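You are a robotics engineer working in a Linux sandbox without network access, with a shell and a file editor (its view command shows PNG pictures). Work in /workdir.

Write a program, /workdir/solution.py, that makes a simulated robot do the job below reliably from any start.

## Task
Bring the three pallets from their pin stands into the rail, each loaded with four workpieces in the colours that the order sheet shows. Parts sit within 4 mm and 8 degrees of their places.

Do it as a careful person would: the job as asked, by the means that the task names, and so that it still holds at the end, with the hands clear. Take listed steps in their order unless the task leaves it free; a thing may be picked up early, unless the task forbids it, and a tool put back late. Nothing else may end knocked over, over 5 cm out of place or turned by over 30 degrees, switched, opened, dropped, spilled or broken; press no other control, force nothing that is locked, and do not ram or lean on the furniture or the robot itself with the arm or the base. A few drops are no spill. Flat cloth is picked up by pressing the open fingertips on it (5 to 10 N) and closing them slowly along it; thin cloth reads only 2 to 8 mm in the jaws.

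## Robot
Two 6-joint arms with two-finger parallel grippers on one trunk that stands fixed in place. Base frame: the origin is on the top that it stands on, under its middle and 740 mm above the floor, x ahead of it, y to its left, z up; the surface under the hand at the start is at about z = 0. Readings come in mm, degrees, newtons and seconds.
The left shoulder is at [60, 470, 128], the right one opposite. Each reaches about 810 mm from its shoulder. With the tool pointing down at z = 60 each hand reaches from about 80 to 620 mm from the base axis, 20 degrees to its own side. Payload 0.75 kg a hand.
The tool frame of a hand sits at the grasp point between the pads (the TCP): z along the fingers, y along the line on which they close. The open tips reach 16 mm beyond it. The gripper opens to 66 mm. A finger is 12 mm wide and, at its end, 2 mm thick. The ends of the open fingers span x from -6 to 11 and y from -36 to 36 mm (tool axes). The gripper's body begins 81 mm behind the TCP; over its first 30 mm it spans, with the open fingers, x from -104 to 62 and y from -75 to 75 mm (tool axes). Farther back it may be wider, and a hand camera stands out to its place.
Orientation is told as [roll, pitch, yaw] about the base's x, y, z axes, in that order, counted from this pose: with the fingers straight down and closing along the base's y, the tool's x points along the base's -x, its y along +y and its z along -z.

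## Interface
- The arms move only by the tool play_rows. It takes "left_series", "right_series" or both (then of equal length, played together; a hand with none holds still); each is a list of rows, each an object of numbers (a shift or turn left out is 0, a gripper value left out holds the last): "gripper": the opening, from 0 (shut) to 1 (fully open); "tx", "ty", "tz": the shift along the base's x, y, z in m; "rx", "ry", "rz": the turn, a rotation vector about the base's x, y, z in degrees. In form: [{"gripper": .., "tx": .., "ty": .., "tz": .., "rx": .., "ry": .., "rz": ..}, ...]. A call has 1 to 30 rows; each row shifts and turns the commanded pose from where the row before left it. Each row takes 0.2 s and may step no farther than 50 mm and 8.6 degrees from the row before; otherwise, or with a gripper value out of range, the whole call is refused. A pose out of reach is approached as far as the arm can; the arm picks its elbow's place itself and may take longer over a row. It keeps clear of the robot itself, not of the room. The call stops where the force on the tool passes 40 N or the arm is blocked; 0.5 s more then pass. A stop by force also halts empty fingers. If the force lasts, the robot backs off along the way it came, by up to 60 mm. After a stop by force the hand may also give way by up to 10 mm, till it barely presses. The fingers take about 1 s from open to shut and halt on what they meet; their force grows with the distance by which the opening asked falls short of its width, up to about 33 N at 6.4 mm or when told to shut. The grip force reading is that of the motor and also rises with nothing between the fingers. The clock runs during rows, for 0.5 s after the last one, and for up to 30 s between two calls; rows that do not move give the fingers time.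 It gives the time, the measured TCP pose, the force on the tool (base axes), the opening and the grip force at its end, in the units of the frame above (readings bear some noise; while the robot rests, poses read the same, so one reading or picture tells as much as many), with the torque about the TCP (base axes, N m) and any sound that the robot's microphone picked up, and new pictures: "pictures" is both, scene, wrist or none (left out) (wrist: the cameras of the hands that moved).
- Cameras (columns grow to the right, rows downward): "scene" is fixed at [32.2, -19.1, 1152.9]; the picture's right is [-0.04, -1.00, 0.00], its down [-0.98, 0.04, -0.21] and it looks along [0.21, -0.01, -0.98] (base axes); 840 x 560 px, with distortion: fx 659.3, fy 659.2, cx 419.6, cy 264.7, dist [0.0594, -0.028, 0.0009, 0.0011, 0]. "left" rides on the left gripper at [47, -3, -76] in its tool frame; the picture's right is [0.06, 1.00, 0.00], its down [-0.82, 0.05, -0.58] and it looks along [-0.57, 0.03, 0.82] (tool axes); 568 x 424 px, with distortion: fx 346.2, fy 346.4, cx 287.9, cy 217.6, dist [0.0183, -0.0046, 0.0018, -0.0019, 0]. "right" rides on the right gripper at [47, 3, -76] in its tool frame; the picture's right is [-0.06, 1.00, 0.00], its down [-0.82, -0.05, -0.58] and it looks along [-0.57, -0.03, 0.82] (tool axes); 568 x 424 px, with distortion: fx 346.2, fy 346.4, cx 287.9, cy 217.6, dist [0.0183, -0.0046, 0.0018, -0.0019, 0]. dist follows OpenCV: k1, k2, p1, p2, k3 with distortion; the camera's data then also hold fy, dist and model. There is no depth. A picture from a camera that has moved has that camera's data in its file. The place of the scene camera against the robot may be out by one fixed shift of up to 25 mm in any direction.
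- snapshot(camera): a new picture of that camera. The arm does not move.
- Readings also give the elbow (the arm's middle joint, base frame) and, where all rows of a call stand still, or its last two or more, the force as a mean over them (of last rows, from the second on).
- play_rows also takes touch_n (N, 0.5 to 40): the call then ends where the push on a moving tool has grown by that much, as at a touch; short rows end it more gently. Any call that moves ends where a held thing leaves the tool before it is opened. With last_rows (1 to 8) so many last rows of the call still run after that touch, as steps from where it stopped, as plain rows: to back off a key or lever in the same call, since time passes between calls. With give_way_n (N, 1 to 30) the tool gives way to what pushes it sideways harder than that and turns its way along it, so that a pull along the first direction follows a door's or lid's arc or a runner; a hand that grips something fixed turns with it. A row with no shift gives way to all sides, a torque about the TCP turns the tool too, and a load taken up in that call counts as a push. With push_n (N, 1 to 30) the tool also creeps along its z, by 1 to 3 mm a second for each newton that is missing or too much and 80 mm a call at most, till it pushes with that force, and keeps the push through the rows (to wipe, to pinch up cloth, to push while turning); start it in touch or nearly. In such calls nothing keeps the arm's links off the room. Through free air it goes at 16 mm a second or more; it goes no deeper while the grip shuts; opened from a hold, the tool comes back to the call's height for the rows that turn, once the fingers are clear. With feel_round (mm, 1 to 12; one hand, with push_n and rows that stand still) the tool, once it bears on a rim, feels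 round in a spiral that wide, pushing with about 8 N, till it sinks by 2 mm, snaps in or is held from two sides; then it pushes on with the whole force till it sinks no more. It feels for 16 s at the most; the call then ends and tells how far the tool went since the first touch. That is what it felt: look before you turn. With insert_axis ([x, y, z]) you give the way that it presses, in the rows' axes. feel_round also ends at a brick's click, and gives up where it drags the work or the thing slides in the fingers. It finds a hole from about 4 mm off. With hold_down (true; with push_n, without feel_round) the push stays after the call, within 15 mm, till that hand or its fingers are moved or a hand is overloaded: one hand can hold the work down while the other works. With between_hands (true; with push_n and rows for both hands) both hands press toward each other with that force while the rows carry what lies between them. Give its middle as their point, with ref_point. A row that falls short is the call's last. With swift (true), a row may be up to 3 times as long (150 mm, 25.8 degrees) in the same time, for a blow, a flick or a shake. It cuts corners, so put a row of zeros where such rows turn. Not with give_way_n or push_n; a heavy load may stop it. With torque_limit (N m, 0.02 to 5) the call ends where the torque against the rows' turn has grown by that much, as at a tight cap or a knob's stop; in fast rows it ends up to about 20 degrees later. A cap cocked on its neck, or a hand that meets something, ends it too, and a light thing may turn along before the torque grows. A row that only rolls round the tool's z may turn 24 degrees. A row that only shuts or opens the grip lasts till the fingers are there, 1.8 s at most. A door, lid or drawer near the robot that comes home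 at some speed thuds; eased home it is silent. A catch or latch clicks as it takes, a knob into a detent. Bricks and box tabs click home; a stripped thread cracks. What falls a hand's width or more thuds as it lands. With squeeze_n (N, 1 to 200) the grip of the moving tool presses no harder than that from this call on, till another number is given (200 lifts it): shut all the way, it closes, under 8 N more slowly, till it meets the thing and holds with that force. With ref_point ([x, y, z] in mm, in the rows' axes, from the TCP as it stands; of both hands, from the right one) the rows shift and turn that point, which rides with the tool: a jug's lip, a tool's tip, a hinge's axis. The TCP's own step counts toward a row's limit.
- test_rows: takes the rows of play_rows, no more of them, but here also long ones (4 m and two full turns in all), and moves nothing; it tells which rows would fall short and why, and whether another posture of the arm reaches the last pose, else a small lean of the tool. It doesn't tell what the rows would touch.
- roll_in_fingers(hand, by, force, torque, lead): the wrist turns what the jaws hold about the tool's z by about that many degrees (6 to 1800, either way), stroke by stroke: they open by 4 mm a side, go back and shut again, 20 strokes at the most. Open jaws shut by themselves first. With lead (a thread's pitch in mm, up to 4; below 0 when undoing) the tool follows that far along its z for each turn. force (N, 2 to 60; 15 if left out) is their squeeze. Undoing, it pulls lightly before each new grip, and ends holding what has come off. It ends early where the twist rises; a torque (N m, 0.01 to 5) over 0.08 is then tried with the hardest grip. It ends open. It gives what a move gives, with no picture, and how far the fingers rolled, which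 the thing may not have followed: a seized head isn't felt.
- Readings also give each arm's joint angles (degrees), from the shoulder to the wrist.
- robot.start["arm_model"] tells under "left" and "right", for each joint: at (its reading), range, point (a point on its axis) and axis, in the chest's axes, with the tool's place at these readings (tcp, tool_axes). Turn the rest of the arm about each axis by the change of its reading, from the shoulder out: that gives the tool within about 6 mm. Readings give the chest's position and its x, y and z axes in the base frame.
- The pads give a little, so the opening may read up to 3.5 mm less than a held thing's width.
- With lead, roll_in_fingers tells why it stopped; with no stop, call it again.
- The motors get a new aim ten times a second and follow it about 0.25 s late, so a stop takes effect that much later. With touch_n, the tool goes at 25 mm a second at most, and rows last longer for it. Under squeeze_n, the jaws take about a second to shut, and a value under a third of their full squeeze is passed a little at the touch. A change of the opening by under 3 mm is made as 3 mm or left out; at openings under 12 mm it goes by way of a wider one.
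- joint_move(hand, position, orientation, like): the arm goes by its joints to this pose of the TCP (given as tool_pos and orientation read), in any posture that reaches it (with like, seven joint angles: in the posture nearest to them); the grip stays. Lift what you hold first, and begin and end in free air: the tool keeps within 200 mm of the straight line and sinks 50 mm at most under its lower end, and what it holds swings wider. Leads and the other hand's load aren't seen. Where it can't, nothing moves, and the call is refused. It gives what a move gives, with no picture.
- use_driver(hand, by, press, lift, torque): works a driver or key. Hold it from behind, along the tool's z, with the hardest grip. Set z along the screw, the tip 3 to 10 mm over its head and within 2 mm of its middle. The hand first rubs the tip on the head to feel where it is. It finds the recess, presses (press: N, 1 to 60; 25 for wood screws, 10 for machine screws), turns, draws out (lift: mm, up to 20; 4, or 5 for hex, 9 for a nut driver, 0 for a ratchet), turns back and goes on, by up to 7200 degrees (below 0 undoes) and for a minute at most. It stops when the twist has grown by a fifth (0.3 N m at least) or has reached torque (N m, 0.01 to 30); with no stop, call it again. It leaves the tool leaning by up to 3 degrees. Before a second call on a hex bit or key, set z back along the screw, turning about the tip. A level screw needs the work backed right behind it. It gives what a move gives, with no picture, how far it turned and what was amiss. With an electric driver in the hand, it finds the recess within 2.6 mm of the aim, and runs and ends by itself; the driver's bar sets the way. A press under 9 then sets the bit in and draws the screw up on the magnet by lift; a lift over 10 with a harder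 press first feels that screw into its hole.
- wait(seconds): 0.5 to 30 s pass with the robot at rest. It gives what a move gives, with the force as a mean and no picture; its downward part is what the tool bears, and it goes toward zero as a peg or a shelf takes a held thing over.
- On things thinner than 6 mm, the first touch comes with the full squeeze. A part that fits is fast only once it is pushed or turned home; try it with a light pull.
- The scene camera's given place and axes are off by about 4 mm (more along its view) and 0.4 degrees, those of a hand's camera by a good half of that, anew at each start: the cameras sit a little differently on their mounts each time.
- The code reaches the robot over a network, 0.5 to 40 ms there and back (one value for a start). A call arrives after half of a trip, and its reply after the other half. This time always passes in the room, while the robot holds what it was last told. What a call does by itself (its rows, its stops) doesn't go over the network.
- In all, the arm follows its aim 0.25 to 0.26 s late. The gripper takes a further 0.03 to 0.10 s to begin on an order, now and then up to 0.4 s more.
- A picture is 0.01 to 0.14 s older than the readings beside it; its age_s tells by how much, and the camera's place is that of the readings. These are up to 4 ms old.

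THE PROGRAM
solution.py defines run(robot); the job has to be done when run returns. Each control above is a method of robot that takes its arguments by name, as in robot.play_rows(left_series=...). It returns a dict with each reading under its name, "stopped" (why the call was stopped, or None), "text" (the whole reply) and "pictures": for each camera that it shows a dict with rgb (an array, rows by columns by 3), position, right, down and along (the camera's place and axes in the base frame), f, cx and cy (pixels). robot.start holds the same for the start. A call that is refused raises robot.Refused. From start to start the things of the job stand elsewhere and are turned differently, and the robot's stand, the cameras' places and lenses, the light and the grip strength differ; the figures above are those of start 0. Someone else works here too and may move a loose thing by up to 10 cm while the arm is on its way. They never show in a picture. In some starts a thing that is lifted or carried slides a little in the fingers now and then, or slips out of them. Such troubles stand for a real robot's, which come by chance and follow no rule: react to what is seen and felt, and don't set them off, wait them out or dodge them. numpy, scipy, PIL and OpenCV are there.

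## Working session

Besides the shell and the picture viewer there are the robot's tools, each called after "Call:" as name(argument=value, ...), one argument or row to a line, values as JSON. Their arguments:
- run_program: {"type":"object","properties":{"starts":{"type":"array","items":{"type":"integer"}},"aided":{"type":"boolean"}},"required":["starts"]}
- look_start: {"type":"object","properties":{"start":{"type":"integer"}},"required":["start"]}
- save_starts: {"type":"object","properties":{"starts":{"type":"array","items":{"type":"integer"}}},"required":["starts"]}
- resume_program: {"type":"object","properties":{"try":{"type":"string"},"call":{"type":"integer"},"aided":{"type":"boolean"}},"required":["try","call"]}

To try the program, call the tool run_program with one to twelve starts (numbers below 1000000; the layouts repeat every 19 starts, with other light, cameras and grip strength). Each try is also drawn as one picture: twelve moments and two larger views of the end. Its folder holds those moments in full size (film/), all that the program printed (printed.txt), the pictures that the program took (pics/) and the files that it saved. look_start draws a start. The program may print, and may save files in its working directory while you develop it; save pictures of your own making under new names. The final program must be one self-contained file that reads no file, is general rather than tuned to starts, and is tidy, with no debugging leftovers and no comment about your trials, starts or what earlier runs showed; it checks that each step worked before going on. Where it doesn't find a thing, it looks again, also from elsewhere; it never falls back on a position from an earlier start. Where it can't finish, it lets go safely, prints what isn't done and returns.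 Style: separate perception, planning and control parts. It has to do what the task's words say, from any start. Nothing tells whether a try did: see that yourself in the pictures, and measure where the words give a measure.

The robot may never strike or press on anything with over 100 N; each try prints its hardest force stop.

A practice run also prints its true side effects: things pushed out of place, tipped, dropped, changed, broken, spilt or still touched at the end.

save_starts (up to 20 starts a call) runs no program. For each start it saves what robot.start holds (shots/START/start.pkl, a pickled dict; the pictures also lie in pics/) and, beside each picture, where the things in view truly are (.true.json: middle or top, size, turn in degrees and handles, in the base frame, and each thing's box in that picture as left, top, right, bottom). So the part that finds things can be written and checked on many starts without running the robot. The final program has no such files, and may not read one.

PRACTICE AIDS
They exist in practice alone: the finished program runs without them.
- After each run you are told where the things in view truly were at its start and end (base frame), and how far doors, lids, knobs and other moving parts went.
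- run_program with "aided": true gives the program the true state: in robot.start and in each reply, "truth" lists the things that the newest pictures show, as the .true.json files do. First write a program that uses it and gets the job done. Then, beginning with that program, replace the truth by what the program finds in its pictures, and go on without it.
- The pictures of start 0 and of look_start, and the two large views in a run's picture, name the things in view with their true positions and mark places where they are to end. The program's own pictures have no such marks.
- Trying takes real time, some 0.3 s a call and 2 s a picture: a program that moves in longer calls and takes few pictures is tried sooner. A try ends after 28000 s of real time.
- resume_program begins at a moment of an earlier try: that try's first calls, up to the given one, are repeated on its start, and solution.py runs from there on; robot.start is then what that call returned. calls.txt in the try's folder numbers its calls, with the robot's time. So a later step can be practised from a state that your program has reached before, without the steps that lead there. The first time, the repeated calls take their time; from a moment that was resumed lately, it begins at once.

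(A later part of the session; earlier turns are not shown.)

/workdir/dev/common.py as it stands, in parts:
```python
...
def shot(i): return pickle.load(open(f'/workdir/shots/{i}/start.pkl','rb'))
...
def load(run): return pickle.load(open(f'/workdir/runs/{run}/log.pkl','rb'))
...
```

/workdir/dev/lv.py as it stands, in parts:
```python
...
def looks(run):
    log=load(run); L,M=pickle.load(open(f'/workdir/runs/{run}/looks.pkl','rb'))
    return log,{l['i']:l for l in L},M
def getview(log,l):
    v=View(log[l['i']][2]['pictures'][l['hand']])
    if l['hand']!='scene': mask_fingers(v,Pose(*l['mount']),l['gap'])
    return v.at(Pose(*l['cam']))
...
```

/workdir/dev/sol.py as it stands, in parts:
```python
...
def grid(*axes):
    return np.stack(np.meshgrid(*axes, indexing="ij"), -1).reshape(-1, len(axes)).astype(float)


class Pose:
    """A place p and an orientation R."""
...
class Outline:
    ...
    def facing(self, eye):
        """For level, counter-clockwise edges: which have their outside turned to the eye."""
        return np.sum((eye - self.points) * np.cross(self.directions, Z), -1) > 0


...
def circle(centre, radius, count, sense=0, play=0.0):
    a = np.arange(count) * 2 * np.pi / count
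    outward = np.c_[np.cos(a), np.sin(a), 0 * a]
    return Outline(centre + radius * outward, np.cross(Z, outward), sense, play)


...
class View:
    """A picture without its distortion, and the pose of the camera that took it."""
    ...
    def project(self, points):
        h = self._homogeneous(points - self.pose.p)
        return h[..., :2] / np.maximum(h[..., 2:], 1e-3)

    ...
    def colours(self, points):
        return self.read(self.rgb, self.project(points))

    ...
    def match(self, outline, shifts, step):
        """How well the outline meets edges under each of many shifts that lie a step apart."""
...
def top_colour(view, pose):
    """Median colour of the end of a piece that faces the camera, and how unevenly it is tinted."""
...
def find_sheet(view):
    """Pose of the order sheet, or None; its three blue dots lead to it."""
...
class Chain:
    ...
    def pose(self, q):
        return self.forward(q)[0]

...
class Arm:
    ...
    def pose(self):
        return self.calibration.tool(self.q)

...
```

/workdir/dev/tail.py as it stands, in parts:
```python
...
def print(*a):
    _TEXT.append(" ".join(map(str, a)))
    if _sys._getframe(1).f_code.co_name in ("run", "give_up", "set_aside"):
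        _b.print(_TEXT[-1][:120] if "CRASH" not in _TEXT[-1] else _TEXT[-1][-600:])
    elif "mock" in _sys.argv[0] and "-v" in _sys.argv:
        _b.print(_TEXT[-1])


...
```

```bash
cd /workdir; cat src/p_job.py; cat dev/tail.py; cat dev/build.sh dev/ar.sh dev/replay.py dev/mock.py dev/lv.py dev/lk.py dev/common.py
```

```text
# =============================================================================
# The job
# =============================================================================

class Job:
    MOST_SETBACKS = 20

    def __init__(self, robot):
        self.robot = robot
        self.arms = [Arm(robot, hand) for hand in ("left", "right")]
        self.busy = None            # the arm that is out over the bench
        self.load = None            # what it holds, and that thing's pose in the tool frame
        self.bench = self.scene = self.slot_phase = None
        self.sightings = {}         # bay: the arm that measured it, and the pose that it found

    def run(self):
        for _ in range(self.MOST_SETBACKS):
            try:
                if self.work():
                    print("All three pallets are in the rail, loaded as the sheet shows.")
                    return
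            except (Trouble, self.robot.Refused) as trouble:
                print("Taking a fresh look:", trouble)
        self.give_up()

    def work(self):
        """One pass over what is left of the job; tells whether all is done."""
        if self.load:
            self.set_aside(self.busy)
        self.survey()
        self.read_sheet()
        while move := self.bench.next_move(self.busy):
            self.bring(*move)
        if self.bench.open_places():
            raise Trouble("nothing is in sight for " + ", ".join(map(str, self.bench.open_places())))
        for bay, (arm, _) in self.sightings.items():
            self.bring(arm, self.bench.done[Place(bay)], Place(bay))
        self.survey()
        return not self.bench.open_places()

    def give_up(self):
        try:
            if self.load:
                self.drop_gently(self.busy)
            self.use(None)
        except (Trouble, self.robot.Refused) as trouble:
            print("Could not draw back:", trouble)
        if self.bench is None:
            print("Not done: the rail and the order sheet were not found, so nothing was moved.")
        else:
            for place in self.bench.open_places():
                print(f"Not done: {self.bench.wanted[place]} in {place}.")

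    # --- Taking stock

    def survey(self):
        self.use(None)
        if self.bench is None:
            for arm in self.arms:
                arm.move(arm.pose.raised(max(arm.pose.p[2], 200)), self.rest_pose(arm), opening=FULL_OPENING)
        view = View(self.robot.snapshot(camera="scene")["pictures"]["scene"])
        if self.bench is None:
            self.scene, self.slot_phase = align_scene(view) or (view.pose, None)
            rail, sheet = find_rail(view.at(self.scene)), find_sheet(view.at(self.scene))
            if self.slot_phase is None or rail is None or sheet is None:
                raise Trouble("the bench, the rail or the order sheet is not in sight")
            self.bench = Bench(rail, sheet, self.arms)
            self.note_order(view.at(self.scene), sheet)
        self.bench.refresh(view.at(self.scene))

    def note_order(self, view, sheet):
        self.bench.wanted.update({Place(*pocket): colour for pocket, colour in read_order(view, sheet).items()})

    def read_sheet(self):
        """Read with a hand's camera what the scene camera could not make out."""
        for bay in BAYS:
            for aside in (0, 40, -40):
                if any(Place(bay, corner) not in self.bench.wanted for corner in CORNERS):
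                    diagram = self.bench.sheet @ disc_middle(bay, (0, 0))
                    arm = self.use(min(self.arms, key=lambda arm: apart(diagram, arm.shoulder)))
                    self.travel(arm, arm.within_reach(
                        downward(diagram + [-150, aside, 130]) @ Pose([0, 0, 0], turn(-Y * 35))))
                    view = arm.look()
                    fit = view.fit(sheet_outline, self.bench.sheet, [8, 8, 4, 1, 3, 3], (16, 8, 4, 2))
                    if fit.support > 0.5:
                        self.note_order(view, fit.pose)
        if len(self.bench.wanted) < len(BAYS) * (1 + len(CORNERS)):
            raise Trouble("the order sheet cannot be read")

    def take_bearings(self, arm):
        """Teach an arm where it is: the slots tell all but which slot is which, and a bay tells that."""
        bay = min((self.bench.pose_of(Place(bay)).p for bay in BAYS), key=lambda p: apart(p, arm.shoulder))
        outward = Y * np.sign(arm.shoulder[1])
        arm.calibration.mount = measure_mount(View(self.robot.start["pictures"][arm.hand]), arm.hand,
                                              self.robot.start[arm.hand + "_finger_gap"]) or arm.calibration.mount
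        for back, aside in ((55, 0), (80, 20), (30, 20), (55, -30)):
            self.travel(arm, downward(bay + [-back, 0, 185] + outward * aside))
            view = arm.look()
            slots = fit_slots(view, self.slot_phase, arm.calibration.camera_doubt(arm.q))
            seen = find_bay(view.at(view.pose.moved(slots[0])), bay, 58) if slots else None
            if seen is not None:
                step = slots[0] + np.r_[round((bay - seen)[0] / SLOT_PITCH) * SLOT_PITCH, (bay - seen)[1], np.zeros(4)]
                if arm.calibration.learn(arm.q, step, slots[1] + np.diag([0, 1 / 3 ** 2, 0, 0, 0, 0])):
                    break
        else:
            raise Trouble(f"the {arm.hand} hand's camera does not find the rail")
        arm.slot_phase = self.slot_phase
        for aside, yaw in ((60, 45), (140, -45)):
            self.travel(arm, downward(bay + [-30, 0, 160] + outward * aside, yaw))
            arm.look()

    def sight_bay(self, arm, bay):
        """Measure an empty bay with the arm that is to put a pallet into it."""
        expected = self.bench.pose_of(Place(bay)).p
        for back, height in ((45, 150), (60, 175), (35, 165)):
            self.travel(arm, arm.within_reach(downward(expected + [-back, 0, height])))
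            view = arm.look()
            seen = find_bay(view, expected, 12)
            if seen is not None:
                arm.calibration.learn(arm.q, np.r_[0, (expected - seen)[1], np.zeros(4)], np.diag([0, 4, 0, 0, 0, 0]))
                seen = arm.calibration.camera(arm.q) @ (view.pose.inverse() @ seen)
                self.sightings[bay] = arm, Pose(seen).raised(RAIL_FLOOR)
                self.bench.rail[0] = seen[0]
                return
        raise Trouble(f"{Place(bay)} is not found, or not empty")

    # --- Getting about

    @staticmethod
    def rest_pose(arm):
        return downward([300, 560 * np.sign(arm.shoulder[1]), 230])

    def use(self, arm):
        """Make this the arm that works, with the other one out of the way and out of the picture."""
        if self.busy not in (None, arm):
            self.travel(self.busy, self.rest_pose(self.busy))
        self.busy = arm
        if arm and arm.slot_phase is None:
            self.take_bearings(arm)
        return arm

    def travel(self, arm, goal):
        """Straight up out of whatever the hand is in, across, and down to a goal; an empty hand opens."""
        if self.load:
            points = np.concatenate([gripper_points(arm.gap), load_points(*self.load)])
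            solids = self.bench.solids([self.load[0], *self.bench.pieces_on(self.load[0])])
        else:
            points, solids = gripper_points(FULL_OPENING), self.bench.solids()
        up, *onward = route(arm, goal, points, solids)
        if up.p[2] > arm.pose.p[2] + 1:
            arm.move(up, stride=STEADY)
            if arm.pose.p[2] < up.p[2] - 4:
                arm.move(up, stride=STEADY)
        arm.move(*onward, opening=None if self.load else FULL_OPENING)

    # --- Moving one thing

    def bring(self, arm, thing, place):
        """Get a thing into a place, or out of the way, and see from close by that it is there."""
        self.use(arm)
        self.bench.setbacks[place] += 1
        if place and place.corner is None and self.sightings.get(place.bay, [None])[0] is not arm:
            self.sight_bay(arm, place.bay)
        yaw = place.yaw if place else 0.0
        for attempt in range(4):
            self.examine(arm, thing, yaw)
            miss = self.miss(thing, place)
            if miss < (1.8 if attempt < 2 else 3.0):
                self.bench.done[place] = thing
                del self.bench.setbacks[place]
                return
            self.bench.done.pop(place, None)
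            self.pick(arm, thing, yaw)
            if place is None:
                self.set_aside(arm)
                return
            if np.isfinite(miss):
                self.centre(arm, place)
            else:
                self.put(arm, place)
        raise Trouble(f"the {thing.kind} does not go into {place}")

    def miss(self, thing, place):
        """How far a thing that is down in its place is from the middle of it; infinite if it is not down."""
        if place is None:
            return np.inf
        target = self.bench.pose_of(place) if place.corner else self.sightings[place.bay][1]
        offset = apart(thing.pose.p, target.p)
        if offset > 7 or abs(thing.pose.p[2] - target.p[2]) > 4.5 or thing.pose.tilt > (7 if place.corner else 3):
            return np.inf
        return 0.0 if place.corner else offset + abs(np.radians(thing.pose.yaw)) * POCKET_OFFSET * 2 ** 0.5

    def examine(self, arm, thing, yaw):
        """Bring a thing's pose up to date with the hand's camera."""
        grasp = self.grasp_for(arm, thing, yaw)
        for shift in ([0, 0, 0], [15, 8, -25]):
            self.travel(arm, arm.within_reach(grasp @ Pose(np.add(handling(thing).viewpoint, shift))))
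            view = arm.look()
            if thing.kind == "pallet":
                pose = locate_pallet(view, thing.pose, [piece.pose for piece in self.bench.pieces_on(thing)])
            else:
                sunk = any(thing in self.bench.pieces_on(other) for other in self.bench.things if other.kind == "pallet")
                pose = locate_piece(view, thing.pose, sunk)
                if pose and is_red(top_colour(view, pose)[0]) != (thing.kind == "red"):
                    pose = None
            if pose:
                thing.pose = pose
                return
        raise Trouble(f"the {thing.kind} is not where it was")

    def grasp_for(self, arm, thing, yaw):
        if thing.kind == "pallet":
            yaw = thing.pose.yaw
        return plan_grasp(arm, thing, yaw, self.bench.solids([thing]))

    def pick(self, arm, thing, yaw):
        rule, grasp = handling(thing), self.grasp_for(arm, thing, yaw)
        out = -grasp.axis
        above = grasp.shifted(out * rule.approach)
        arm.move(above.shifted(out * 12), stride=STEADY, opening=rule.opening)
        arm.move(above, stride=GENTLE)
        arm.settle(above, 1.2)
        if arm.move(grasp, stride=GENTLE * 2, free=False) @ out < -3.5:
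            arm.move(above, stride=STEADY, free=False)
            raise Trouble(f"the fingers do not get down round the {thing.kind}")
        arm.set_opening(0)
        if abs(arm.gap - rule.width) > 2.5:
            arm.set_opening(rule.opening)
            raise Trouble(f"the fingers missed the {thing.kind}")
        grip = arm.pose.inverse() @ thing.pose
        self.load = thing, grip.shifted(-Y * (grip @ (Z * rule.held_at))[1])

    def put(self, arm, place):
        """Carry the load to a place, measure both from above, and lower it in."""
        thing = self.load[0]
        target = self.bench.pose_of(place) if place.corner else self.sightings[place.bay][1]
        for _ in range(3):
            view = self.hover(arm, target, place.yaw)
            if place.corner:
                target = self.measure_pocket(view, place)
            if self.lower(arm, target, place.yaw, handling(thing).mouth):
                return
        raise Trouble(f"the {thing.kind} sticks on the way into {place}")

    def set_aside(self, arm):
        if arm.gap < handling(self.load[0]).width / 2:
            self.load = None
            return
        target = self.bench.free_spot(self.load[0])
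        self.travel(arm, downward([*target.p[:2], max(arm.pose.p[2], 130)]))
        try:
            self.hover(arm, target, 0.0)
            if self.lower(arm, target, 0.0, 6):
                return
        except Trouble as trouble:
            print("Putting it down by feel:", trouble)
        self.drop_gently(arm)

    def hover(self, arm, target, yaw):
        """Hold the load over a target and see how it sits in the fingers; gives the picture."""
        thing, grip = self.load
        tool = lifted(self.release_for(arm, target, yaw), load_points(thing, grip))
        self.travel(arm, arm.within_reach(tool @ Pose(-X * (15 if thing.kind != "pallet" else 0))))
        view = arm.look()
        fit = held_thing(view.at(arm.pose.inverse() @ view.pose), handling(thing).shape, grip)
        if arm.gap < handling(thing).width / 2 or fit.support < 0.45:
            raise Trouble(f"the {thing.kind} is not seen in the fingers")
        self.load = thing, fit.pose
        return view

    def measure_pocket(self, view, place):
        pallet = self.bench.done[Place(place.bay)]
        thing, grip = self.load
        pieces = [piece.pose for piece in self.bench.pieces_on(pallet) if piece is not thing] + [self.busy.pose @ grip]
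        fit = settle_pallet(view, upright(pallet.pose.raised(RAIL_FLOOR).p, pallet.pose.yaw), 6, span(3, 3),
                            [3, 3, 1, 0.3, 0.3, 2], pieces)
        if fit.support < 0.5:
            raise Trouble(f"{place} is not found, or not empty")
        pallet.pose = fit.pose
        return Pose(seat(fit.pose, place.corner).p)

    def release_for(self, arm, target, yaw):
        thing, grip = self.load
        return plan_release(arm, thing, grip, target, yaw, self.bench.solids([thing, *self.bench.pieces_on(thing)]))

    def lower(self, arm, target, yaw, mouth):
        """Ease the load down to a target and let go; tells whether it got there unhindered."""
        tool = self.release_for(arm, target, yaw)
        arm.move(tool.raised(arm.pose.p[2]), tool.shifted(Z * (mouth + 16)), stride=STEADY)
        for height in (9, 3):
            arm.move(tool.shifted(Z * (mouth + height)), stride=GENTLE)
        arm.settle(tool.shifted(Z * (mouth + 2.5)), 0.7)
        for height in np.linspace(mouth, 0.5, round(mouth / 5.5) + 1)[1:]:
            if arm.move(tool.shifted(Z * height), stride=GENTLE, free=False)[2] < -2.5 and height > 1:
                return False
        self.release(arm, target)
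        return True

    def centre(self, arm, place):
        """Ease a pallet that is down in its bay into the middle of it."""
        target = self.sightings[place.bay][1]
        tool = self.release_for(arm, target, 0.0).raised(arm.pose.p[2])
        arm.move(tool.shifted(Z * 3), stride=GENTLE)
        arm.settle(tool.shifted(Z * 2.5), 0.7)
        arm.move(tool, stride=GENTLE, free=False)
        self.release(arm, target)

    def release(self, arm, target):
        thing = self.load[0]
        arm.set_opening(handling(thing).release)
        thing.pose, self.load = target, None

    def drop_gently(self, arm):
        """Lower the load onto whatever is under it and let go."""
        thing, grip = self.load
        while (arm.pose @ load_points(thing, grip))[:, 2].min() > 0:
            if arm.move(arm.pose.shifted(-Z * 6), stride=GENTLE, free=False)[2] < -3:
                break
        self.release(arm, arm.pose @ grip)


def run(robot):
    Job(robot).run()


# ------------------------------ development logging (not part of the solution)
import pickle as _pickle, sys as _sys, time as _time, traceback as _tb
np.set_printoptions(precision=1, suppress=True, linewidth=200, floatmode="fixed", sign=" ")
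LOG, LOOKS, MOVES = [], [], []
import builtins as _b
_TEXT = []


def print(*a):
    _TEXT.append(" ".join(map(str, a)))
    if _sys._getframe(1).f_code.co_name in ("run", "give_up", "set_aside"):
        _b.print(_TEXT[-1][:120] if "CRASH" not in _TEXT[-1] else _TEXT[-1][-600:])
    elif "mock" in _sys.argv[0] and "-v" in _sys.argv:
        _b.print(_TEXT[-1])


class _Robot:
    def __init__(self, robot):
        self._r, self.start, self.Refused = robot, robot.start, robot.Refused
        LOG.append(("start", {}, robot.start))

    def __getattr__(self, name):
        def call(**k):
            o = getattr(self._r, name)(**k)
            LOG.append((name, k, o))
            snd = [l for l in o["text"].split("\n") if "sound" in l or "heard" in l]
            snd += [l for l in o["text"].split("\n") if "out of reach" in l or "left the" in l or "slid" in l]
            if o.get("stopped") or snd:
                print(f"[{len(LOG) - 1}] STOP", o.get("stopped"), snd)
            return o
        return call


def _wrap(owner, name, after):
    get = owner.__getitem__ if isinstance(owner, dict) else lambda n: getattr(owner, n)
    old = get(name)

    def new(*a, **k):
        t = _time.process_time()
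        r = old(*a, **k)
        after(r, _sys._getframe(1).f_code.co_name, _time.process_time() - t, *a, **k)
        return r
    owner.__setitem__(name, new) if isinstance(owner, dict) else setattr(owner, name, new)


def _n():
    return f"[{len(LOG) - 1} t{next(o['t'] for _, _, o in LOG[::-1] if 't' in o):.0f}]"


def _move(r, who, dt, arm, *goals, **k):
    MOVES.append(dict(i=len(LOG) - 1, who=who, hand=arm.hand, left=r, q=arm.q, command=arm.command, way=arm.way,
                      state=arm.friction.state.copy(), goal=goals[-1].p, free=k.get("free", True)))
    print(_n(), "   mv", who, arm.hand[0], goals[-1].p, "left", r, "rot %.1f" % norm(arm.pose.step_to(goals[-1])[3:]),
          "gap", arm.gap, "" if k.get("free", True) else f"F {LOG[-1][2][arm.hand + '_wrist_force']}")


def _look(r, who, dt, arm):
    LOOKS.append(dict(i=len(LOG) - 1, who=who, hand=arm.hand, q=arm.q, gap=arm.gap, cam=(r.pose.p, r.pose.R),
                      tool=(arm.pose.p, arm.pose.R), mount=(arm.calibration.mount.p, arm.calibration.mount.R)))
    print(_n(), "  look", who, arm.hand, "cpu %.1f" % dt)


def _fit(name):
    def show(r, who, dt, *a, **k):
        print(_n(), "  ", name, who, r.pose.p, "yaw %.1f tilt %.1f sup %.2f seen %.2f" % (r.pose.yaw, r.pose.tilt, r.support, r.seen),
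              "cpu %.1f" % dt) if who not in ("level_pallets", "<lambda>", "<listcomp>", "standing_pieces") else None
    return show


def _refresh(r, who, dt, bench, view):
    LOOKS.append(dict(i=len(LOG) - 1, who="survey", hand="scene", cam=(view.pose.p, view.pose.R)))
    print(_n(), "SURVEY cpu %.1f rail" % dt, bench.rail, "sheet", bench.sheet.p, "order",
          "".join(bench.wanted.get(Place(b, c), "?")[0] for b in BAYS for c in CORNERS), "done", len(bench.done))
    for t in bench.loose():
        print("      loose", t.kind, t.pose.p, "yaw %.0f tilt %.0f" % (t.pose.yaw, t.pose.tilt),
              "" if t.kind == "pallet" else "shade %.2f" % shade_of(view, t.pose)[1])


_wrap(Arm, "move", _move)
_wrap(Arm, "look", _look)
_wrap(Arm, "set_opening", lambda r, who, dt, arm, o: print(_n(), "   grip", o, arm.gap))
_wrap(Calibration, "learn", lambda r, who, dt, c, q, step, info: print(_n(), "   cal", who, r, step[:3], np.round(step[3:] * 10), "/10"))
_wrap(Bench, "refresh", _refresh)
_wrap(Bench, "next_move", lambda r, who, dt, *a: r and print(_n(), "MOVE", r[0].hand, r[1].kind, r[1].pose.p, "->", r[2]))
_wrap(Job, "miss", lambda r, who, dt, job, thing, place: print(_n(), "  miss %.2f" % r, thing.kind, thing.pose.p))
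_wrap(View, "fit", lambda r, who, dt, *a, **k: _fit("fit")(r, who, dt) if who == "locate_piece" else None)
_wrap(globals(), "find_bay", lambda r, who, dt, v, near, reach: print(_n(), "   bay", r, "expected", near))
for _name in ("held_thing", "settle_pallet", "tumbled_piece"):
    _wrap(globals(), _name, _fit(_name))
_run = run


def run(robot):
    t = _time.time()
    try:
        _run(_Robot(robot))
    except Exception:
        print("CRASH", _tb.format_exc())
    finally:
        print("real", round(_time.time() - t), "cpu", round(_time.process_time()), "calls", len(LOG), "looks", len(LOOKS))
        if getattr(robot, "offline", False) is not True:
            open("dev.txt", "w").write("\n".join(_TEXT) + "\n")
            _pickle.dump(LOG, open("log.pkl", "wb"))
            _pickle.dump((LOOKS, MOVES), open("looks.pkl", "wb"))
#!/bin/bash
# build.sh [dev|final]: dev/sol.py always; solution.py with or without the logging tail
cd /workdir; cat src/[a-z]_*.py > dev/sol.py; python -c "import ast;ast.parse(open('dev/sol.py').read())" || exit 1
cat dev/sol.py dev/tail.py > dev/soldev.py
[ "$1" = dev ] && cp dev/soldev.py solution.py
[ "$1" = final ] && cp dev/sol.py solution.py
python -m pyflakes dev/sol.py 2>/dev/null; true
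#!/bin/bash
# ar.sh RUN pattern before after
grep -v "cal look True\|look examine\|look hover" /workdir/runs/$1/dev.txt | awk '/loose/ && !/tilt [0-2] / || !/loose/' | grep -B$3 -A$4 "$2" | cut -c1-${5:-160}
"""replay(run, upto): rerun the run's own program on its logged replies; stops when it asks for call `upto`; gives (module, job)."""
import sys,pickle,types,builtins
class Halt(BaseException): pass
class Refused(Exception): pass
def replay(run,upto,src=None,hook=None):
    log=pickle.load(open(f'/workdir/runs/{run}/log.pkl','rb'))
    text=open(src or f'/workdir/runs/{run}/solution.py').read().split('# ------------------------------ development')[0]
    S=types.ModuleType('S'); sys.modules['S']=S; exec(compile(text,'S','exec'),S.__dict__)
    class R:
        start=log[0][2]; n=0
        def __getattr__(s,name):
            def call(**k):
                R.n+=1
                if R.n>=upto: raise Halt
                assert log[R.n][0]==name,(R.n,name)
                return log[R.n][2]
            return call
    R.Refused=Refused
    if hook: hook(S)
    job=S.Job(R())
    try: job.run()
    except Halt: pass
    return S,job
"""Kinematic dry run: real scene picture for the first survey, true poses for the hand cameras."""
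import sys,pickle,json,glob,io,contextlib,time
sys.path.insert(0,'/workdir/dev')
import soldev as S, numpy as np
from soldev import *
from builtins import print
from scipy.spatial.transform import Rotation as Rot
class Refused(Exception): pass
class Mock:
    offline=True; Refused=Refused
    def __init__(s,i):
        s.start=pickle.load(open(f'/workdir/shots/{i}/start.pkl','rb')); s.t=0; s.rng=np.random.default_rng(i)
        s.ch={h:Chain(s.start,h) for h in('left','right')}
        s.q={h:read_joints(s.ch[h],s.start,h) for h in s.ch}; s.qc=dict(s.q); s.cmd={h:downward(s.ch[h].pose(s.q[h]).p+[2,1,4]) for h in s.ch}
        s.gap={h:65.9 for h in s.ch}; s.job=None; s.minroom=99
    def reply(s):
        o=dict(stopped=None,text='',t=s.t,pictures=s.start['pictures'])
        for h in s.ch:
            P=s.ch[h].pose(s.q[h]); j=np.zeros(7); j[JOINTS]=s.q[h]
            o.update({h+'_tool_pos':P.p.round(1),h+'_orientation':Rot.from_matrix(P.R@np.diag([-1,1,-1])).as_euler('xyz',degrees=True).round(1),h+'_joint angles':j.round(1),h+'_finger_gap':s.gap[h],h+'_wrist_force':[0,0,0]})
        return o
    def snapshot(s,camera): return dict(text='',pictures=s.start['pictures'])
    def play_rows(s,pictures=None,**k):
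        (key,rows),=k.items(); h=key.split('_')[0]; assert 0<len(rows)<=30
        w=np.array([.28,.6,.42,.22,.12,.25])
        for r in rows:
            v=np.array([r.get(n,0) for n in('tx','ty','tz','rx','ry','rz')])*[1e3,1e3,1e3,1,1,1]
            assert norm(v[:3])<=50 and norm(v[3:])<=8.6
            s.cmd[h]=s.cmd[h].moved(v); q=s.ch[h].inverse(s.cmd[h],s.q[h]); assert q is not None,'command out of reach'
            s.q[h]=np.clip(s.q[h],q-w,q+w); s.t+=.2
            if 'gripper' in r: s.gap[h]=r['gripper']*66 or (15.1 if s.gap[h]<40 else 38.8)
        s.t+=.5
        return s.reply()
def dry(i):
    m=Mock(i); S.LOG.clear(); S.LOOKS.clear()
    S.fit_slots=lambda v,ph,d,_o=OLD['fit_slots']: _o(v,ph,d) if v.rgb.shape[1]>600 else (np.zeros(6),np.eye(6))
    S.find_bay=lambda v,near,reach: near+0
    S.locate_pallet=lambda v,e,p: e; S.locate_piece=lambda v,e,k: e
    S.held_thing=lambda v,sh,e: Fit(e,1,1,0)
    S.settle_pallet=lambda v,g,*a,_o=OLD['settle_pallet']: _o(v,g,*a) if v.rgb.shape[1]>600 else Fit(g,1,1,0)
    S.measure_mount=lambda *a: None
    T=json.load(open(glob.glob(f'/workdir/shots/{i}/pics/*scene*.true.json')[0]))['things']
    def refresh(b,v):
        if not b.things:
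            OLD['refresh'](b,v); b.things=[]
            for t in T:
                c=np.array(t['centre'])
                if 'pallet' in t['name']: b.things.append(Thing('pallet',squared(upright(c-Z*28,t['yaw']))))
                if 'workpiece' in t['name']: b.things.append(Thing(t['name'].split()[1],Pose(c)))
            for k,(bay,c) in enumerate((b_,c) for b_ in BAYS for c in CORNERS): b.wanted[Place(bay,c)]={'r':'red','b':'black','s':'silver'}['rbrsbssbsrbr'[k]]
    Bench.refresh=refresh
    ex=Job.examine
    def examine(job,arm,thing,yaw):
        S.top_colour=lambda v,p:(np.array([200,20,20]) if thing.kind=='red' else np.ones(3),0); ex(job,arm,thing,yaw); S.top_colour=OLD['top_colour']
    Job.examine=examine; Job.MOST_SETBACKS=2
    out=io.StringIO()
    with contextlib.redirect_stdout(out): S.run(m)
    Job.examine=ex
    o="\n".join(S._TEXT); S._TEXT.clear(); return o
OLD=dict(fit_slots=S.fit_slots,settle_pallet=S.settle_pallet,refresh=Bench.refresh,top_colour=S.top_colour)
if __name__=='__main__':
    for i in eval(sys.argv[1]):
        o=dry(i); open(f'/workdir/tmp/dry{i}.txt','w').write(o)
        L=o.split('\n'); print(i,[l for l in L if l and l[0] not in '[ ' ][:2], sum('MOVE' in l for l in L),[l for l in L if l.startswith('[')][-1][:14])
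        if 'CRASH' in o: print(o[-1500:])
from common import *
def looks(run):
    log=load(run); L,M=pickle.load(open(f'/workdir/runs/{run}/looks.pkl','rb'))
    return log,{l['i']:l for l in L},M
def getview(log,l):
    v=View(log[l['i']][2]['pictures'][l['hand']])
    if l['hand']!='scene': mask_fingers(v,Pose(*l['mount']),l['gap'])
    return v.at(Pose(*l['cam']))
def crop(im,v,p,k,half):
    u=((v.project(np.array(p,float))+.5)*k).astype(int)
    im=cv2.copyMakeBorder(im,half,half,half,half,cv2.BORDER_CONSTANT)
    u=np.clip(u,0,[im.shape[1]-2*half,im.shape[0]-2*half])
    return im[u[1]:u[1]+2*half,u[0]:u[0]+2*half].copy()
"""lk.py RUN 'ids' [cols] [scale]: montage of logged pictures"""
import sys,pickle; sys.path.insert(0,'/workdir/dev')
from mont import mont
log=pickle.load(open(f'/workdir/runs/{sys.argv[1]}/log.pkl','rb'))
mont(log,eval(sys.argv[2]),'/workdir/tmp/a.png',int(sys.argv[3]) if len(sys.argv)>3 else 3,scale=float(sys.argv[4]) if len(sys.argv)>4 else .8)
import sys,pickle,json,glob,time; sys.path.insert(0,'/workdir/dev')
from sol import *
np.set_printoptions(precision=2,suppress=True,linewidth=220,floatmode='fixed',sign=' ')
def shot(i): return pickle.load(open(f'/workdir/shots/{i}/start.pkl','rb'))
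def truth(i,cam='scene'): return json.load(open(glob.glob(f'/workdir/shots/{i}/pics/*{cam}*.true.json')[0]))['things']
def load(run): return pickle.load(open(f'/workdir/runs/{run}/log.pkl','rb'))
def bgr(v,k=1,gamma=1,mask=False):
    im=(255*(np.clip(v.rgb,0,255)/255)**gamma).astype(np.uint8)[...,::-1].copy()
    if mask: im[v.clear==0]=im[v.clear==0]//2+np.array([40,0,40],np.uint8)
    return cv2.resize(im,None,fx=k,fy=k,interpolation=cv2.INTER_CUBIC if k>=1 else cv2.INTER_AREA)
def draw(im,v,pts,k=1,col=(0,255,255),r=1):
    for u in v.project(pts):
        if abs(u).max()<3000: cv2.circle(im,tuple((((u+.5)*k-.5)*8).round().astype(int)),int(r*8),col,-1,cv2.LINE_AA,3)
def text(im,t,xy=None,col=(0,255,255),s=.6): cv2.putText(im,t,xy or (5,im.shape[0]-8),0,s,col,2 if s>.5 else 1)
def sheet(ims,cols,out='/workdir/tmp/a.png'):
    ims=list(ims)
    while len(ims)%cols: ims.append(ims[0]*0)
    cv2.imwrite(out,np.vstack([np.hstack(ims[k:k+cols]) for k in range(0,len(ims),cols)]))
def top(v,c,half,z,res,gamma=.7):
    P=grid(c[0]-span(half,res),c[1]-span(half,res),[z]); n=len(span(half,res))
    return (255*(np.clip(v.colours(P.reshape(n,n,3)),0,255)/255)**gamma).astype(np.uint8)[...,::-1].copy()
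```

View /workdir/start0/pics/000_scene.png

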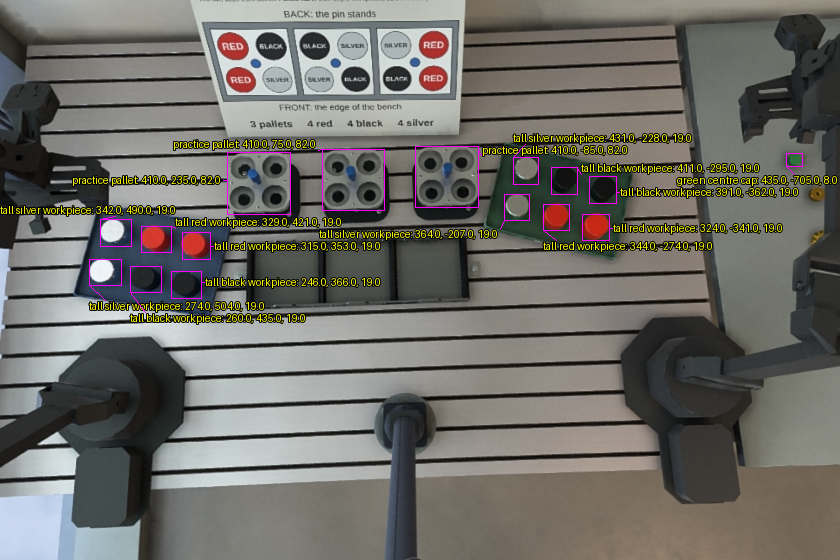

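```bash
cd /workdir; ls runs runs/009_start1 runs/009_start1/film; python - <<'E'
import json,glob
T=json.load(open(glob.glob('/workdir/shots/1/pics/*scene*.true.json')[0]))
for t in T['things'][:30]: print(t['name'],t.get('centre'),t.get('size'),t.get('yaw'))
E
```

```text
runs:
002_start17
003_start0
004_start0
005_start1
005_start5
006_start0
006_start14
006_start6
007_start0
007_start14
007_start6
008_start0
009_start1
009_start13
009_start17
009_start2
009_start4
009_start7
009_start8

runs/009_start1:
calls.txt
dev.txt
film
film.png
log.pkl
looks.pkl
pics
printed.txt
solution.py

runs/009_start1/film:
00_0s.png
01_37s.png
02_60s.png
03_94s.png
04_138s.png
05_168s.png
06_241s.png
07_286s.png
08_313s.png
09_340s.png
10_348s.png
11_357s.png
practice pallet [360.0, 235.0, 82.0] [104.0, 104.0, 56.0] -90.0
practice pallet [360.0, 75.0, 82.0] [104.0, 104.0, 56.0] -90.0
practice pallet [360.0, -85.0, 82.0] [104.0, 104.0, 56.0] -90.0
tall red workpiece [281.0, 438.0, 19.0] [40.0, 40.0, 30.0] 60.0
tall silver workpiece [255.0, 533.0, 19.0] [40.0, 40.0, 30.0] 60.0
tall red workpiece [246.0, 377.0, 19.0] [40.0, 40.0, 30.0] 60.0
tall black workpiece [185.0, 412.0, 19.0] [40.0, 40.0, 30.0] 60.0
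tall silver workpiece [315.0, 499.0, 19.0] [40.0, 40.0, 30.0] 60.0
tall black workpiece [312.0, -316.0, 19.0] [40.0, 40.0, 30.0] 93.0
tall black workpiece [220.0, 473.0, 19.0] [40.0, 40.0, 30.0] 60.0
tall silver workpiece [239.0, -249.0, 19.0] [40.0, 40.0, 30.0] 93.0
tall black workpiece [316.0, -386.0, 19.0] [40.0, 40.0, 30.0] 93.0
tall red workpiece [246.0, -389.0, 19.0] [40.0, 40.0, 30.0] 93.0
tall silver workpiece [309.0, -246.0, 19.0] [40.0, 40.0, 30.0] 93.0
tall red workpiece [242.0, -319.0, 19.0] [40.0, 40.0, 30.0] 93.0
green supply tray [277.0, -318.0, 7.0] [235.0, 165.0, 13.0] -87.0
```

```bash
cd /workdir/dev; python - <<'E'
import pickle
log=pickle.load(open('/workdir/runs/008_start0/log.pkl','rb')) if __import__('os').path.exists('/workdir/runs/008_start0/log.pkl') else None
print(None if log is None else len(log))
seen=set()
if log:
  for n,k,o in log:
    if n=='test_rows':
        key=o['text'][:30]
        if key not in seen and len(seen)<5: seen.add(key); print(k,list(o.keys()),o['text'][:700]);print()
E
ls ../runs/008_start0; head -c 1500 ../runs/008_start0/printed.txt; ./ar.sh 009_start13 "fell short" 8 0 | head -40
```

```text
None
calls.txt
film
film.png
pics
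printed.txt
probe.pkl
solution.py
{'stopped': None, 'text': "left hand would fall short: row 2 (row 2: the arm would meet the robot's body; short by 96.0 mm and 0.0 degrees; no clear posture reaches the last pose from here)", 'left hand would fall short': "row 2 (row 2: the arm would meet the robot's body; short by 96.0 mm and 0.0 degrees; no clear posture reaches the last pose from here)", 'truth': [{'name': 'practice pallet', 'centre': [410.0, 235.0, 82.0], 'size': [104.0, 104.0, 56.0], 'yaw': -90.0, 'tilt': 0, 'foot_top_z': [54.0, 110.0]}, {'name': 'practice pallet', 'centre': [410.0, 75.0, 82.0], 'size': [104.0, 104.0, 56.0], 'yaw': -90.0, 'tilt': 0, 'foot_top_z': [54.0, 110.0]}, {'name': 'practice pallet', 'centre': [410.0, -85.0, 82.0], 'size': [104.0, 104.0, 56.0], 'yaw': -90.0, 'tilt': 0, 'foot_top_z': [54.0, 110.0]}, {'name': 'tall red workpiece', 'centre': [329.0, 421.0, 19.0], 'size': [40.0, 40.0, 30.0], 'yaw': 79.0, 'tilt': 0, 'foot_top_z': [4.0, 34.0]}, {'name': 'tall silver workpiece', 'centre': [274.0, 504.0, 19.0], 'size': [40.0, 40.0, 30.0], 'yaw': 79.0, 'tilt': 0, 'foot_top_z': [4.0, 34.0]}, {'name': 'tall red workpiece', 'centre': [315.0, 353.0, 19.0], 'size': [40.0, 40.0, 30.0], 'yaw': 79.0, 'tilt': 0, 'foot_top_z': [4.0, 34.0]}, {'name': 'tall black workpiece', 'centre': [246.0, 366.0, 19.0], 'size': [40.0, 40.0, 30.0], 'yaw': 79.0, 'tilt': 0, 'foot_top_z': [4.0, 34.0]}, {'name': 'tall silver workpiece', 'centre': [342.0, 490.0, 19.0], 'size': [40.0, 40.0, 30.0], 'yaw': 79.0, 'tilt': 0, '[276 t496]    mv travel r [246.1 -79.4 145.5] left [-0.7 -0.3 -0.4] rot 0.3 gap 65.8 
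[277 t500]    mv travel r [ 233.0 -429.4   85.3] left [ 1.3  1.2 -1.3] rot 0.9 gap 65.8 
[278 t501]    cal look False [  9.4  12.3 -22.5] [-54.0 -15.0 -36.0] /10
[278 t501]    fit locate_piece [ 230.8 -428.2   20.3] yaw -0.0 tilt 0.4 sup 0.95 seen 1.00 cpu 0.0
[278 t501]   miss inf red [ 230.8 -428.2   20.3]
[279 t502]    mv pick r [ 232.3 -430.7   70.3] left [ 0.7  0.2  0.5] rot 0.3 gap 53.8 
[280 t504]    mv pick r [ 232.3 -430.7   58.3] left [ 0.5  0.5  0.0] rot 0.3 gap 53.8 
[281] STOP None ["right hand out of reach, approached as far as the arm can: row 2 (row 2: the arm would meet the robot's body; short by 3.0 mm and 0.0 degrees)
Taking a fresh look: the right hand fell short
--
[285 t521]    mv travel r [ 233.1 -429.3   84.7] left [ 1.2 -1.2 -3.9] rot 2.0 gap 65.8 
[286 t522]    cal look False [  9.8  13.8 -23.5] [-59.0 -13.0 -36.0] /10
[286 t522]    fit locate_piece [ 231.0 -428.2   20.2] yaw -0.0 tilt 0.5 sup 0.98 seen 1.00 cpu 0.0
[286 t522]   miss inf red [ 231.0 -428.2   20.2]
[287 t523]    mv pick r [ 232.4 -430.8   70.2] left [ 1.3 -0.1  0.3] rot 0.3 gap 53.8 
[288 t525]    mv pick r [ 232.4 -430.8   58.2] left [ 1.3 -0.5  1.6] rot 0.1 gap 53.8 
[289 t526]    mv settle r [ 232.4 -430.8   58.2] left [ 1.0  0.1  0.2] rot 0.6 gap 53.8 
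[290] STOP None ["right hand out of reach, approached as far as the arm can: row 3 (row 3: the arm would meet the robot's body; short by 7.0 mm and 0.0 degrees)
Taking a fresh look: the right hand fell short
--
[390 t710]    mv travel r [ 233.0 -429.3   84.9] left [ 3.2  3.7 -0.8] rot 1.3 gap 65.8 
[391 t711]    cal look False [ 10.0   8.3 -21.7] [-55.0 -12.0 -37.0] /10
[391 t711]    fit locate_piece [ 231.0 -427.7   20.0] yaw -0.0 tilt 0.4 sup 0.95 seen 1.00 cpu 0.0
[391 t711]   miss inf red [ 231.0 -427.7   20.0]
[392 t712]    mv pick r [ 232.5 -430.3   70.0] left [ 0.6 -0.1  0.9] rot 0.2 gap 53.8 
[393 t714]    mv pick r [ 232.5 -430.3   58.0] left [ 1.6 -0.0  0.0] rot 0.1 gap 53.8 
[394 t715]    mv settle r [ 232.5 -430.3   58.0] left [ 0.8 -0.2  1.0] rot 0.1 gap 53.8 
[395] STOP None ["right hand out of reach, approached as far as the arm can: row 2 (row 2: the arm would meet the robot's body; short by 3.0 mm and 0.0 degrees)
Taking a fresh look: the right hand fell short
--
[398 t724] MOVE right red [ 231.7 -426.7   17.6] -> the back right pocket of the right bay
[399 t733]    mv travel r [ 233.1 -429.3   84.6] left [ 2.0 -5.2 -3.9] rot 3.6 gap 65.8 
[400 t733]    cal look False [ 11.1  10.1 -24.3] [-66.0  -9.0 -38.0] /10
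[400 t733]    fit locate_piece [ 230.9 -427.5   20.4] yaw -0.0 tilt 0.3 sup 0.95 seen 1.00 cpu 0.0
[400 t733]   miss inf red [ 230.9 -427.5   20.4]
[401 t735]    mv pick r [ 232.4 -430.1   70.4] left [-0.9  1.1 -1.0] rot 0.5 gap 53.8 
[402 t736]    mv pick r [ 232.4 -430.1   58.4] left [-0.0 -0.5 -0.8] rot 0.4 gap 53.8 
[403] STOP None ["right hand out of reach, approached as far as the arm can: row 4 (row 4: the arm would meet the robot's body; short by 5.0 mm and 0.0 degrees)
Taking a fresh look: the right hand fell short
--
```

```bash
cd /workdir/dev; for r in 007_start0 007_start6 007_start14 009_start2 009_start4 009_start7 009_start8 009_start13 009_start17 009_start1; do echo == $r; ./ar.sh $r "left the tool" 3 0 130; done 2>/dev/null | head -60
```

```text
== 007_start0
== 007_start6
== 007_start14
== 009_start2
[22 t56]    mv travel r [ 408.3 -129.8  137.0] left [ 0.3 -0.2  1.2] rot 0.4 gap 15.1 
[23 t59]    mv travel r [259.5 -94.0 126.9] left [-1.4 -1.0 -5.8] rot 0.5 gap 15.1 
[24 t60]    held_thing hover [  3.9   0.1  59.0] yaw -1.1 tilt 179.2 sup 0.76 seen 0.50 cpu 0.3
[25] STOP stopped in row 7 (right hand): the held thing left the tool; the commanded pose is now the measured one ['stopped in row
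Taking a fresh look: stopped in row 7 (right hand): the held thing left the tool; the commanded pose is now the measured one
== 009_start4
== 009_start7
== 009_start8
[114 t216]    mv pick r [ 345.2 -371.0   56.6] left [ 0.6 -0.1 -0.2] rot 0.2 gap 53.6 
[115 t217]    mv pick r [ 345.2 -371.0   35.6] left [ 0.1  0.1 -0.3] rot 0.2 gap 53.6 F [1.5, 0.7, 3.5]
[116 t219]    grip 0 38.6
[117] STOP stopped in row 5 (right hand): the held thing left the tool; the commanded pose is now the measured one ['stopped in ro
Taking a fresh look: stopped in row 5 (right hand): the held thing left the tool; the commanded pose is now the measured one
--
[228 t436]    mv pick l [ 260.3  373.5   57.6] left [ 0.7 -0.5  0.2] rot 0.3 gap 53.9 
[229 t438]    mv pick l [ 260.3  373.5   36.6] left [ 0.9 -0.5 -0.2] rot 0.0 gap 53.9 F [1.4, -3.2, 1.3]
[230 t439]    grip 0 38.6
[231] STOP stopped in row 6 (left hand): the held thing left the tool; the commanded pose is now the measured one ['stopped in row
Taking a fresh look: stopped in row 6 (left hand): the held thing left the tool; the commanded pose is now the measured one
== 009_start13
[116 t219]    mv settle r [ 303.3 -425.8   55.7] left [-0.7 -0.2 -0.3] rot 0.3 gap 53.8 
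[117 t221]    mv pick r [ 303.3 -425.8   34.7] left [ 1.8  0.3  1.2] rot 0.4 gap 53.8 F [0.3, -1.0, 2.0]
[118 t222]    grip 0 38.7
[119] STOP stopped in row 7 (right hand): the held thing left the tool; the commanded pose is now the measured one ['stopped in ro
Taking a fresh look: stopped in row 7 (right hand): the held thing left the tool; the commanded pose is now the measured one
== 009_start17
== 009_start1
```

```bash
cd /workdir/dev; ./ar.sh 009_start8 "left the tool" 0 16 110 | grep -v loose | head -50; ./ar.sh 009_start2 "left the tool" 12 0 130 | head -20
```

```text
[117] STOP stopped in row 5 (right hand): the held thing left the tool; the commanded pose is now the measured
Taking a fresh look: stopped in row 5 (right hand): the held thing left the tool; the commanded pose is now th
[118 t222]    mv travel r [ 344.5 -371.5   90.7] left [ 0.5  0.2  0.0] rot 0.3 gap 0.0 
[119 t226]    mv travel r [ 300.0 -560.0  230.0] left [-2.1 -0.0  1.3] rot 0.7 gap 65.9 
[120 t226] SURVEY cpu 4.4 rail [ 158.3   82.0    3.0] sheet [ 414.5   77.9    5.4] order rbrsbssbsrbr done 4
[120 t226] MOVE left silver [ 192.1  496.4   17.8] -> the front right pocket of the left bay
[121 t233]    mv travel l [ 208.7  505.9   81.7] left [-0.3 -1.7 -2.0] rot 1.0 gap 65.9 
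[122 t234]    fit locate_piece [ 192.7  494.5   18.3] yaw -0.0 tilt 0.2 sup 0.82 seen 1.00 cpu 0.0
[122 t234]   miss inf silver [ 192.7  494.5   18.3]
[123 t235]    mv pick l [ 205.2  501.7   65.8] left [ 1.4 -0.5 -0.6] rot 0.5 gap 54.1 
[124 t237]    mv pick l [ 202.4  500.0   54.3] left [ 0.1 -0.4 -0.5] rot 0.5 gap 54.1 
[125 t239]    mv pick l [ 197.4  497.1   34.1] left [-0.4  0.1 -3.6] rot 0.3 gap 54.1 F [1.0, 2.1, 3.4]
[126 t240]    mv pick l [ 202.4  500.0   54.3] left [-0.8  0.1 -4.7] rot 1.0 gap 54.1 F [-0.7, -0.8, -5.7]
Taking a fresh look: the fingers do not get down round the silver
[127 t242]    mv travel l [ 203.2  499.9   90.5] left [-1.1 -0.6 -3.4] rot 0.6 gap 54.1 
[128 t244]    mv travel l [ 300.0  560.0  230.0] left [-4.0  0.1  5.4] rot 1.1 gap 65.9 
[129 t244] SURVEY cpu 4.6 rail [ 158.3   82.0    3.0] sheet [ 414.3   78.0    5.6] order rbrsbssbsrbr done 4
[129 t244] MOVE left silver [ 192.2  496.4   17.8] -> the front right pocket of the left bay
--
[231] STOP stopped in row 6 (left hand): the held thing left the tool; the commanded pose is now the measured 
Taking a fresh look: stopped in row 6 (left hand): the held thing left the tool; the commanded pose is now the
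[232 t445]    mv travel l [ 300.0  560.0  230.0] left [-6.5 -3.4  3.9] rot 0.8 gap 65.4 
[233 t445] SURVEY cpu 4.0 rail [ 158.3   82.0    3.0] sheet [ 414.3   77.9    5.6] order rbrsbssbsrbr done 8
[233 t445] MOVE right black [ 342.5 -366.4   18.1] -> the front left pocket of the right bay
[234 t452]    mv travel r [ 344.6 -368.4   85.1] left [ 1.4 -0.2  0.7] rot 0.9 gap 65.9 
[235 t453]    fit locate_piece [ 342.9 -369.9   18.9] yaw -0.0 tilt 0.7 sup 0.90 seen 1.00 cpu 0.0
[235 t453]   miss inf black [ 342.9 -369.9   18.9]
[236 t454]    mv pick r [ 344.9 -371.9   68.9] left [-0.3  0.6  0.2] rot 0.5 gap 54.1 
[237 t456]    mv pick r [ 344.9 -371.9   56.9] left [ 0.7 -0.5 -0.5] rot 0.3 gap 54.1 
[238 t458]    mv pick r [ 344.9 -371.9   35.9] left [ 0.1  0.8 -0.2] rot 0.2 gap 54.1 F [1.2, 1.9, 3.8]
[239 t459]    grip 0 38.6
[240 t462]    mv travel r [ 345.2 -373.2  105.9] left [-0.6  1.6 -0.6] rot 0.3 gap 38.6 
[241 t466]    mv travel r [145.3 -29.7 105.5] left [ 0.5  0.9  2.9] rot 1.0 gap 38.6 
[242 t467]    held_thing hover [  3.9   0.1  16.6] yaw -44.9 tilt 178.7 sup 0.70 seen 0.72 cpu 0.1
[242 t467]    settle_pallet measure_pocket [158.6 -43.1   3.0] yaw -0.1 tilt 0.1 sup 0.85 seen 0.81 cpu 0.0
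[243 t470]    mv lower r [134.3 -18.5  65.1] left [ 0.3 -0.7  0.2] rot 0.5 gap 38.6 
[244 t471]    mv lower r [134.3 -18.5  58.1] left [ 0.6  0.7  1.1] rot 0.4 gap 38.6 
[14 t44]    mv travel r [ 362.8 -129.0  170.6] left [-1.5  0.5 -2.9] rot 0.7 gap 66.0 
[15 t45]    settle_pallet locate_pallet [ 404.8 -129.8   54.9] yaw -0.1 tilt 0.1 sup 0.76 seen 1.00 cpu 0.1
[15 t45]   miss inf pallet [ 404.8 -129.8   54.9]
[16 t47]    mv pick r [ 407.8 -129.8  145.9] left [-0.0  0.1  1.1] rot 0.3 gap 34.0 
[17 t49]    mv pick r [ 407.8 -129.8  133.9] left [ 0.5  0.4  2.9] rot 0.3 gap 34.0 
[18 t50]    mv settle r [ 407.8 -129.8  133.9] left [-0.7  0.1  1.3] rot 0.2 gap 34.0 
[19 t52]    mv pick r [ 407.8 -129.8  105.9] left [-1.0 -0.1 -3.2] rot 0.6 gap 34.0 F [0.5, 0.2, 3.0]
[20 t54]    grip 0 15.1
[21 t55]    mv travel r [ 408.3 -129.8  137.0] left [ 1.1  1.1  7.7] rot 1.0 gap 15.1 
[22 t56]    mv travel r [ 408.3 -129.8  137.0] left [ 0.3 -0.2  1.2] rot 0.4 gap 15.1 
[23 t59]    mv travel r [259.5 -94.0 126.9] left [-1.4 -1.0 -5.8] rot 0.5 gap 15.1 
[24 t60]    held_thing hover [  3.9   0.1  59.0] yaw -1.1 tilt 179.2 sup 0.76 seen 0.50 cpu 0.3
[25] STOP stopped in row 7 (right hand): the held thing left the tool; the commanded pose is now the measured one ['stopped in row
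Taking a fresh look: stopped in row 7 (right hand): the held thing left the tool; the commanded pose is now the measured one
```

```bash
cd /workdir/dev; python - <<'E'
from common import *
import cv2
best=None
for i in range(19):
    v=View(shot(i)['pictures']['scene']); s=find_sheet(v)
    top=v.project(s@np.array([297,0,0.]))
    print(i,top.round(),end='; ')
    if best is None or top[1]>best[0]: best=(top[1],i,v,s)
_,i,v,s=best
P=s@grid(297-np.arange(0,297,.5),210-np.arange(0,420,.5),[0])
cv2.imwrite('/workdir/tmp/a.png',np.clip(v.colours(P.reshape(594,840,3)),0,255).astype(np.uint8)[...,::-1]); print(i)
E
```

```text
0 [326.00 -27.00]; 1 [ 402.00   17.00]; 2 [363.00 -56.00]; 3 [495.00 -12.00]; 4 [ 559.00   37.00]; 5 [360.00 -49.00]; 6 [ 370.00   38.00]; 7 [ 637.00   20.00]; 8 [374.00  -6.00]; 9 [ 446.00   15.00]; 10 [383.00  -5.00]; 11 [ 380.00   28.00]; 12 [ 561.00   94.00]; 13 [ 598.00   84.00]; 14 [275.00 -70.00]; 15 [356.00  -7.00]; 16 [ 552.00   84.00]; 17 [424.00 -34.00]; 18 [368.00 -35.00]; 12
```

View /workdir/tmp/a.png

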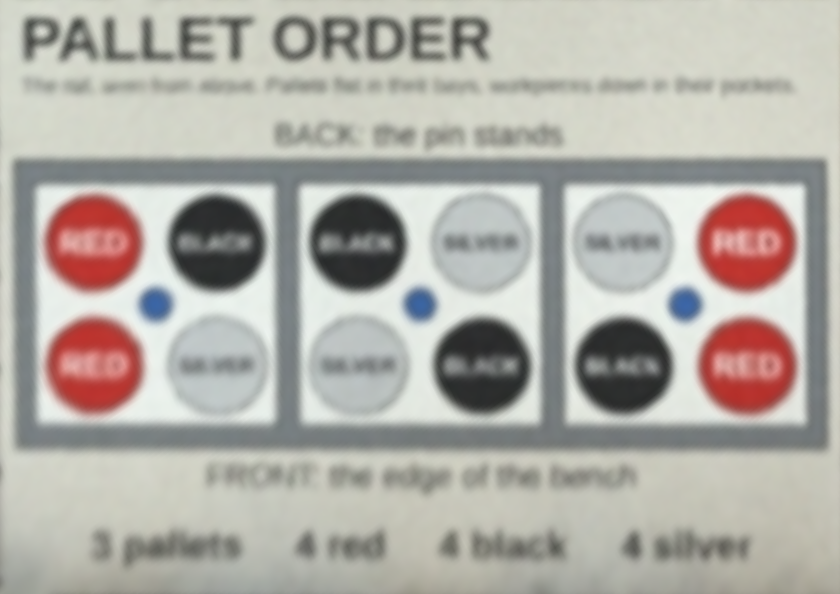

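```bash
cd /workdir/dev; cat > t30.py <<'E'
from lv import *
import re,os
for run in sorted(os.listdir('/workdir/runs')):
    if run[:3] not in ('007','009'): continue
    log,L,M=looks(run); rows={}
    for l in open(f'/workdir/runs/{run}/dev.txt'):
        m=re.match(r'\[(\d+) t\d+\]\s+miss (\S+) (red|black|silver) \[(.*)\]',l)
        if not m: continue
        i=int(m[1]); p=np.array(m[4].split(),float)
        if i not in L: continue
        v=getview(log,L[i]); pose=Pose(p)
        c=top_colour(v,pose)[0]
        side=circle(p+Z*5,20,40); s=np.median(v.colours(side.points[side.facing(v.pose.p)][3:-3]).mean(-1))
        ref=np.percentile(v.rgb.mean(-1)[v.clear>0],85)
        rows.setdefault(m[3],[]).append((c.mean(),c.mean()/ref,s,ref))
    print(run,*[f"{k[0]}: top {np.min(r,0)[0]:.0f}-{np.max(r,0)[0]:.0f} rel {np.min(r,0)[1]:.2f}-{np.max(r,0)[1]:.2f} side {np.min(r,0)[2]:.0f}-{np.max(r,0)[2]:.0f} |" for k,r in sorted(rows.items()) if k!='red'],'ref %.0f-%.0f'%tuple(np.percentile([x[3] for r in rows.values() for x in r],[0,100])))
E
python t30.py
```

```text
Traceback (most recent call last):
  File "/workdir/dev/t30.py", line 6, in <module>
    for l in open(f'/workdir/runs/{run}/dev.txt'):
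             ~~~~^^^^^^^^^^^^^^^^^^^^^^^^^^^^^^^^
FileNotFoundError: [Errno 2] No such file or directory: '/workdir/runs/007_start0/dev.txt'
```

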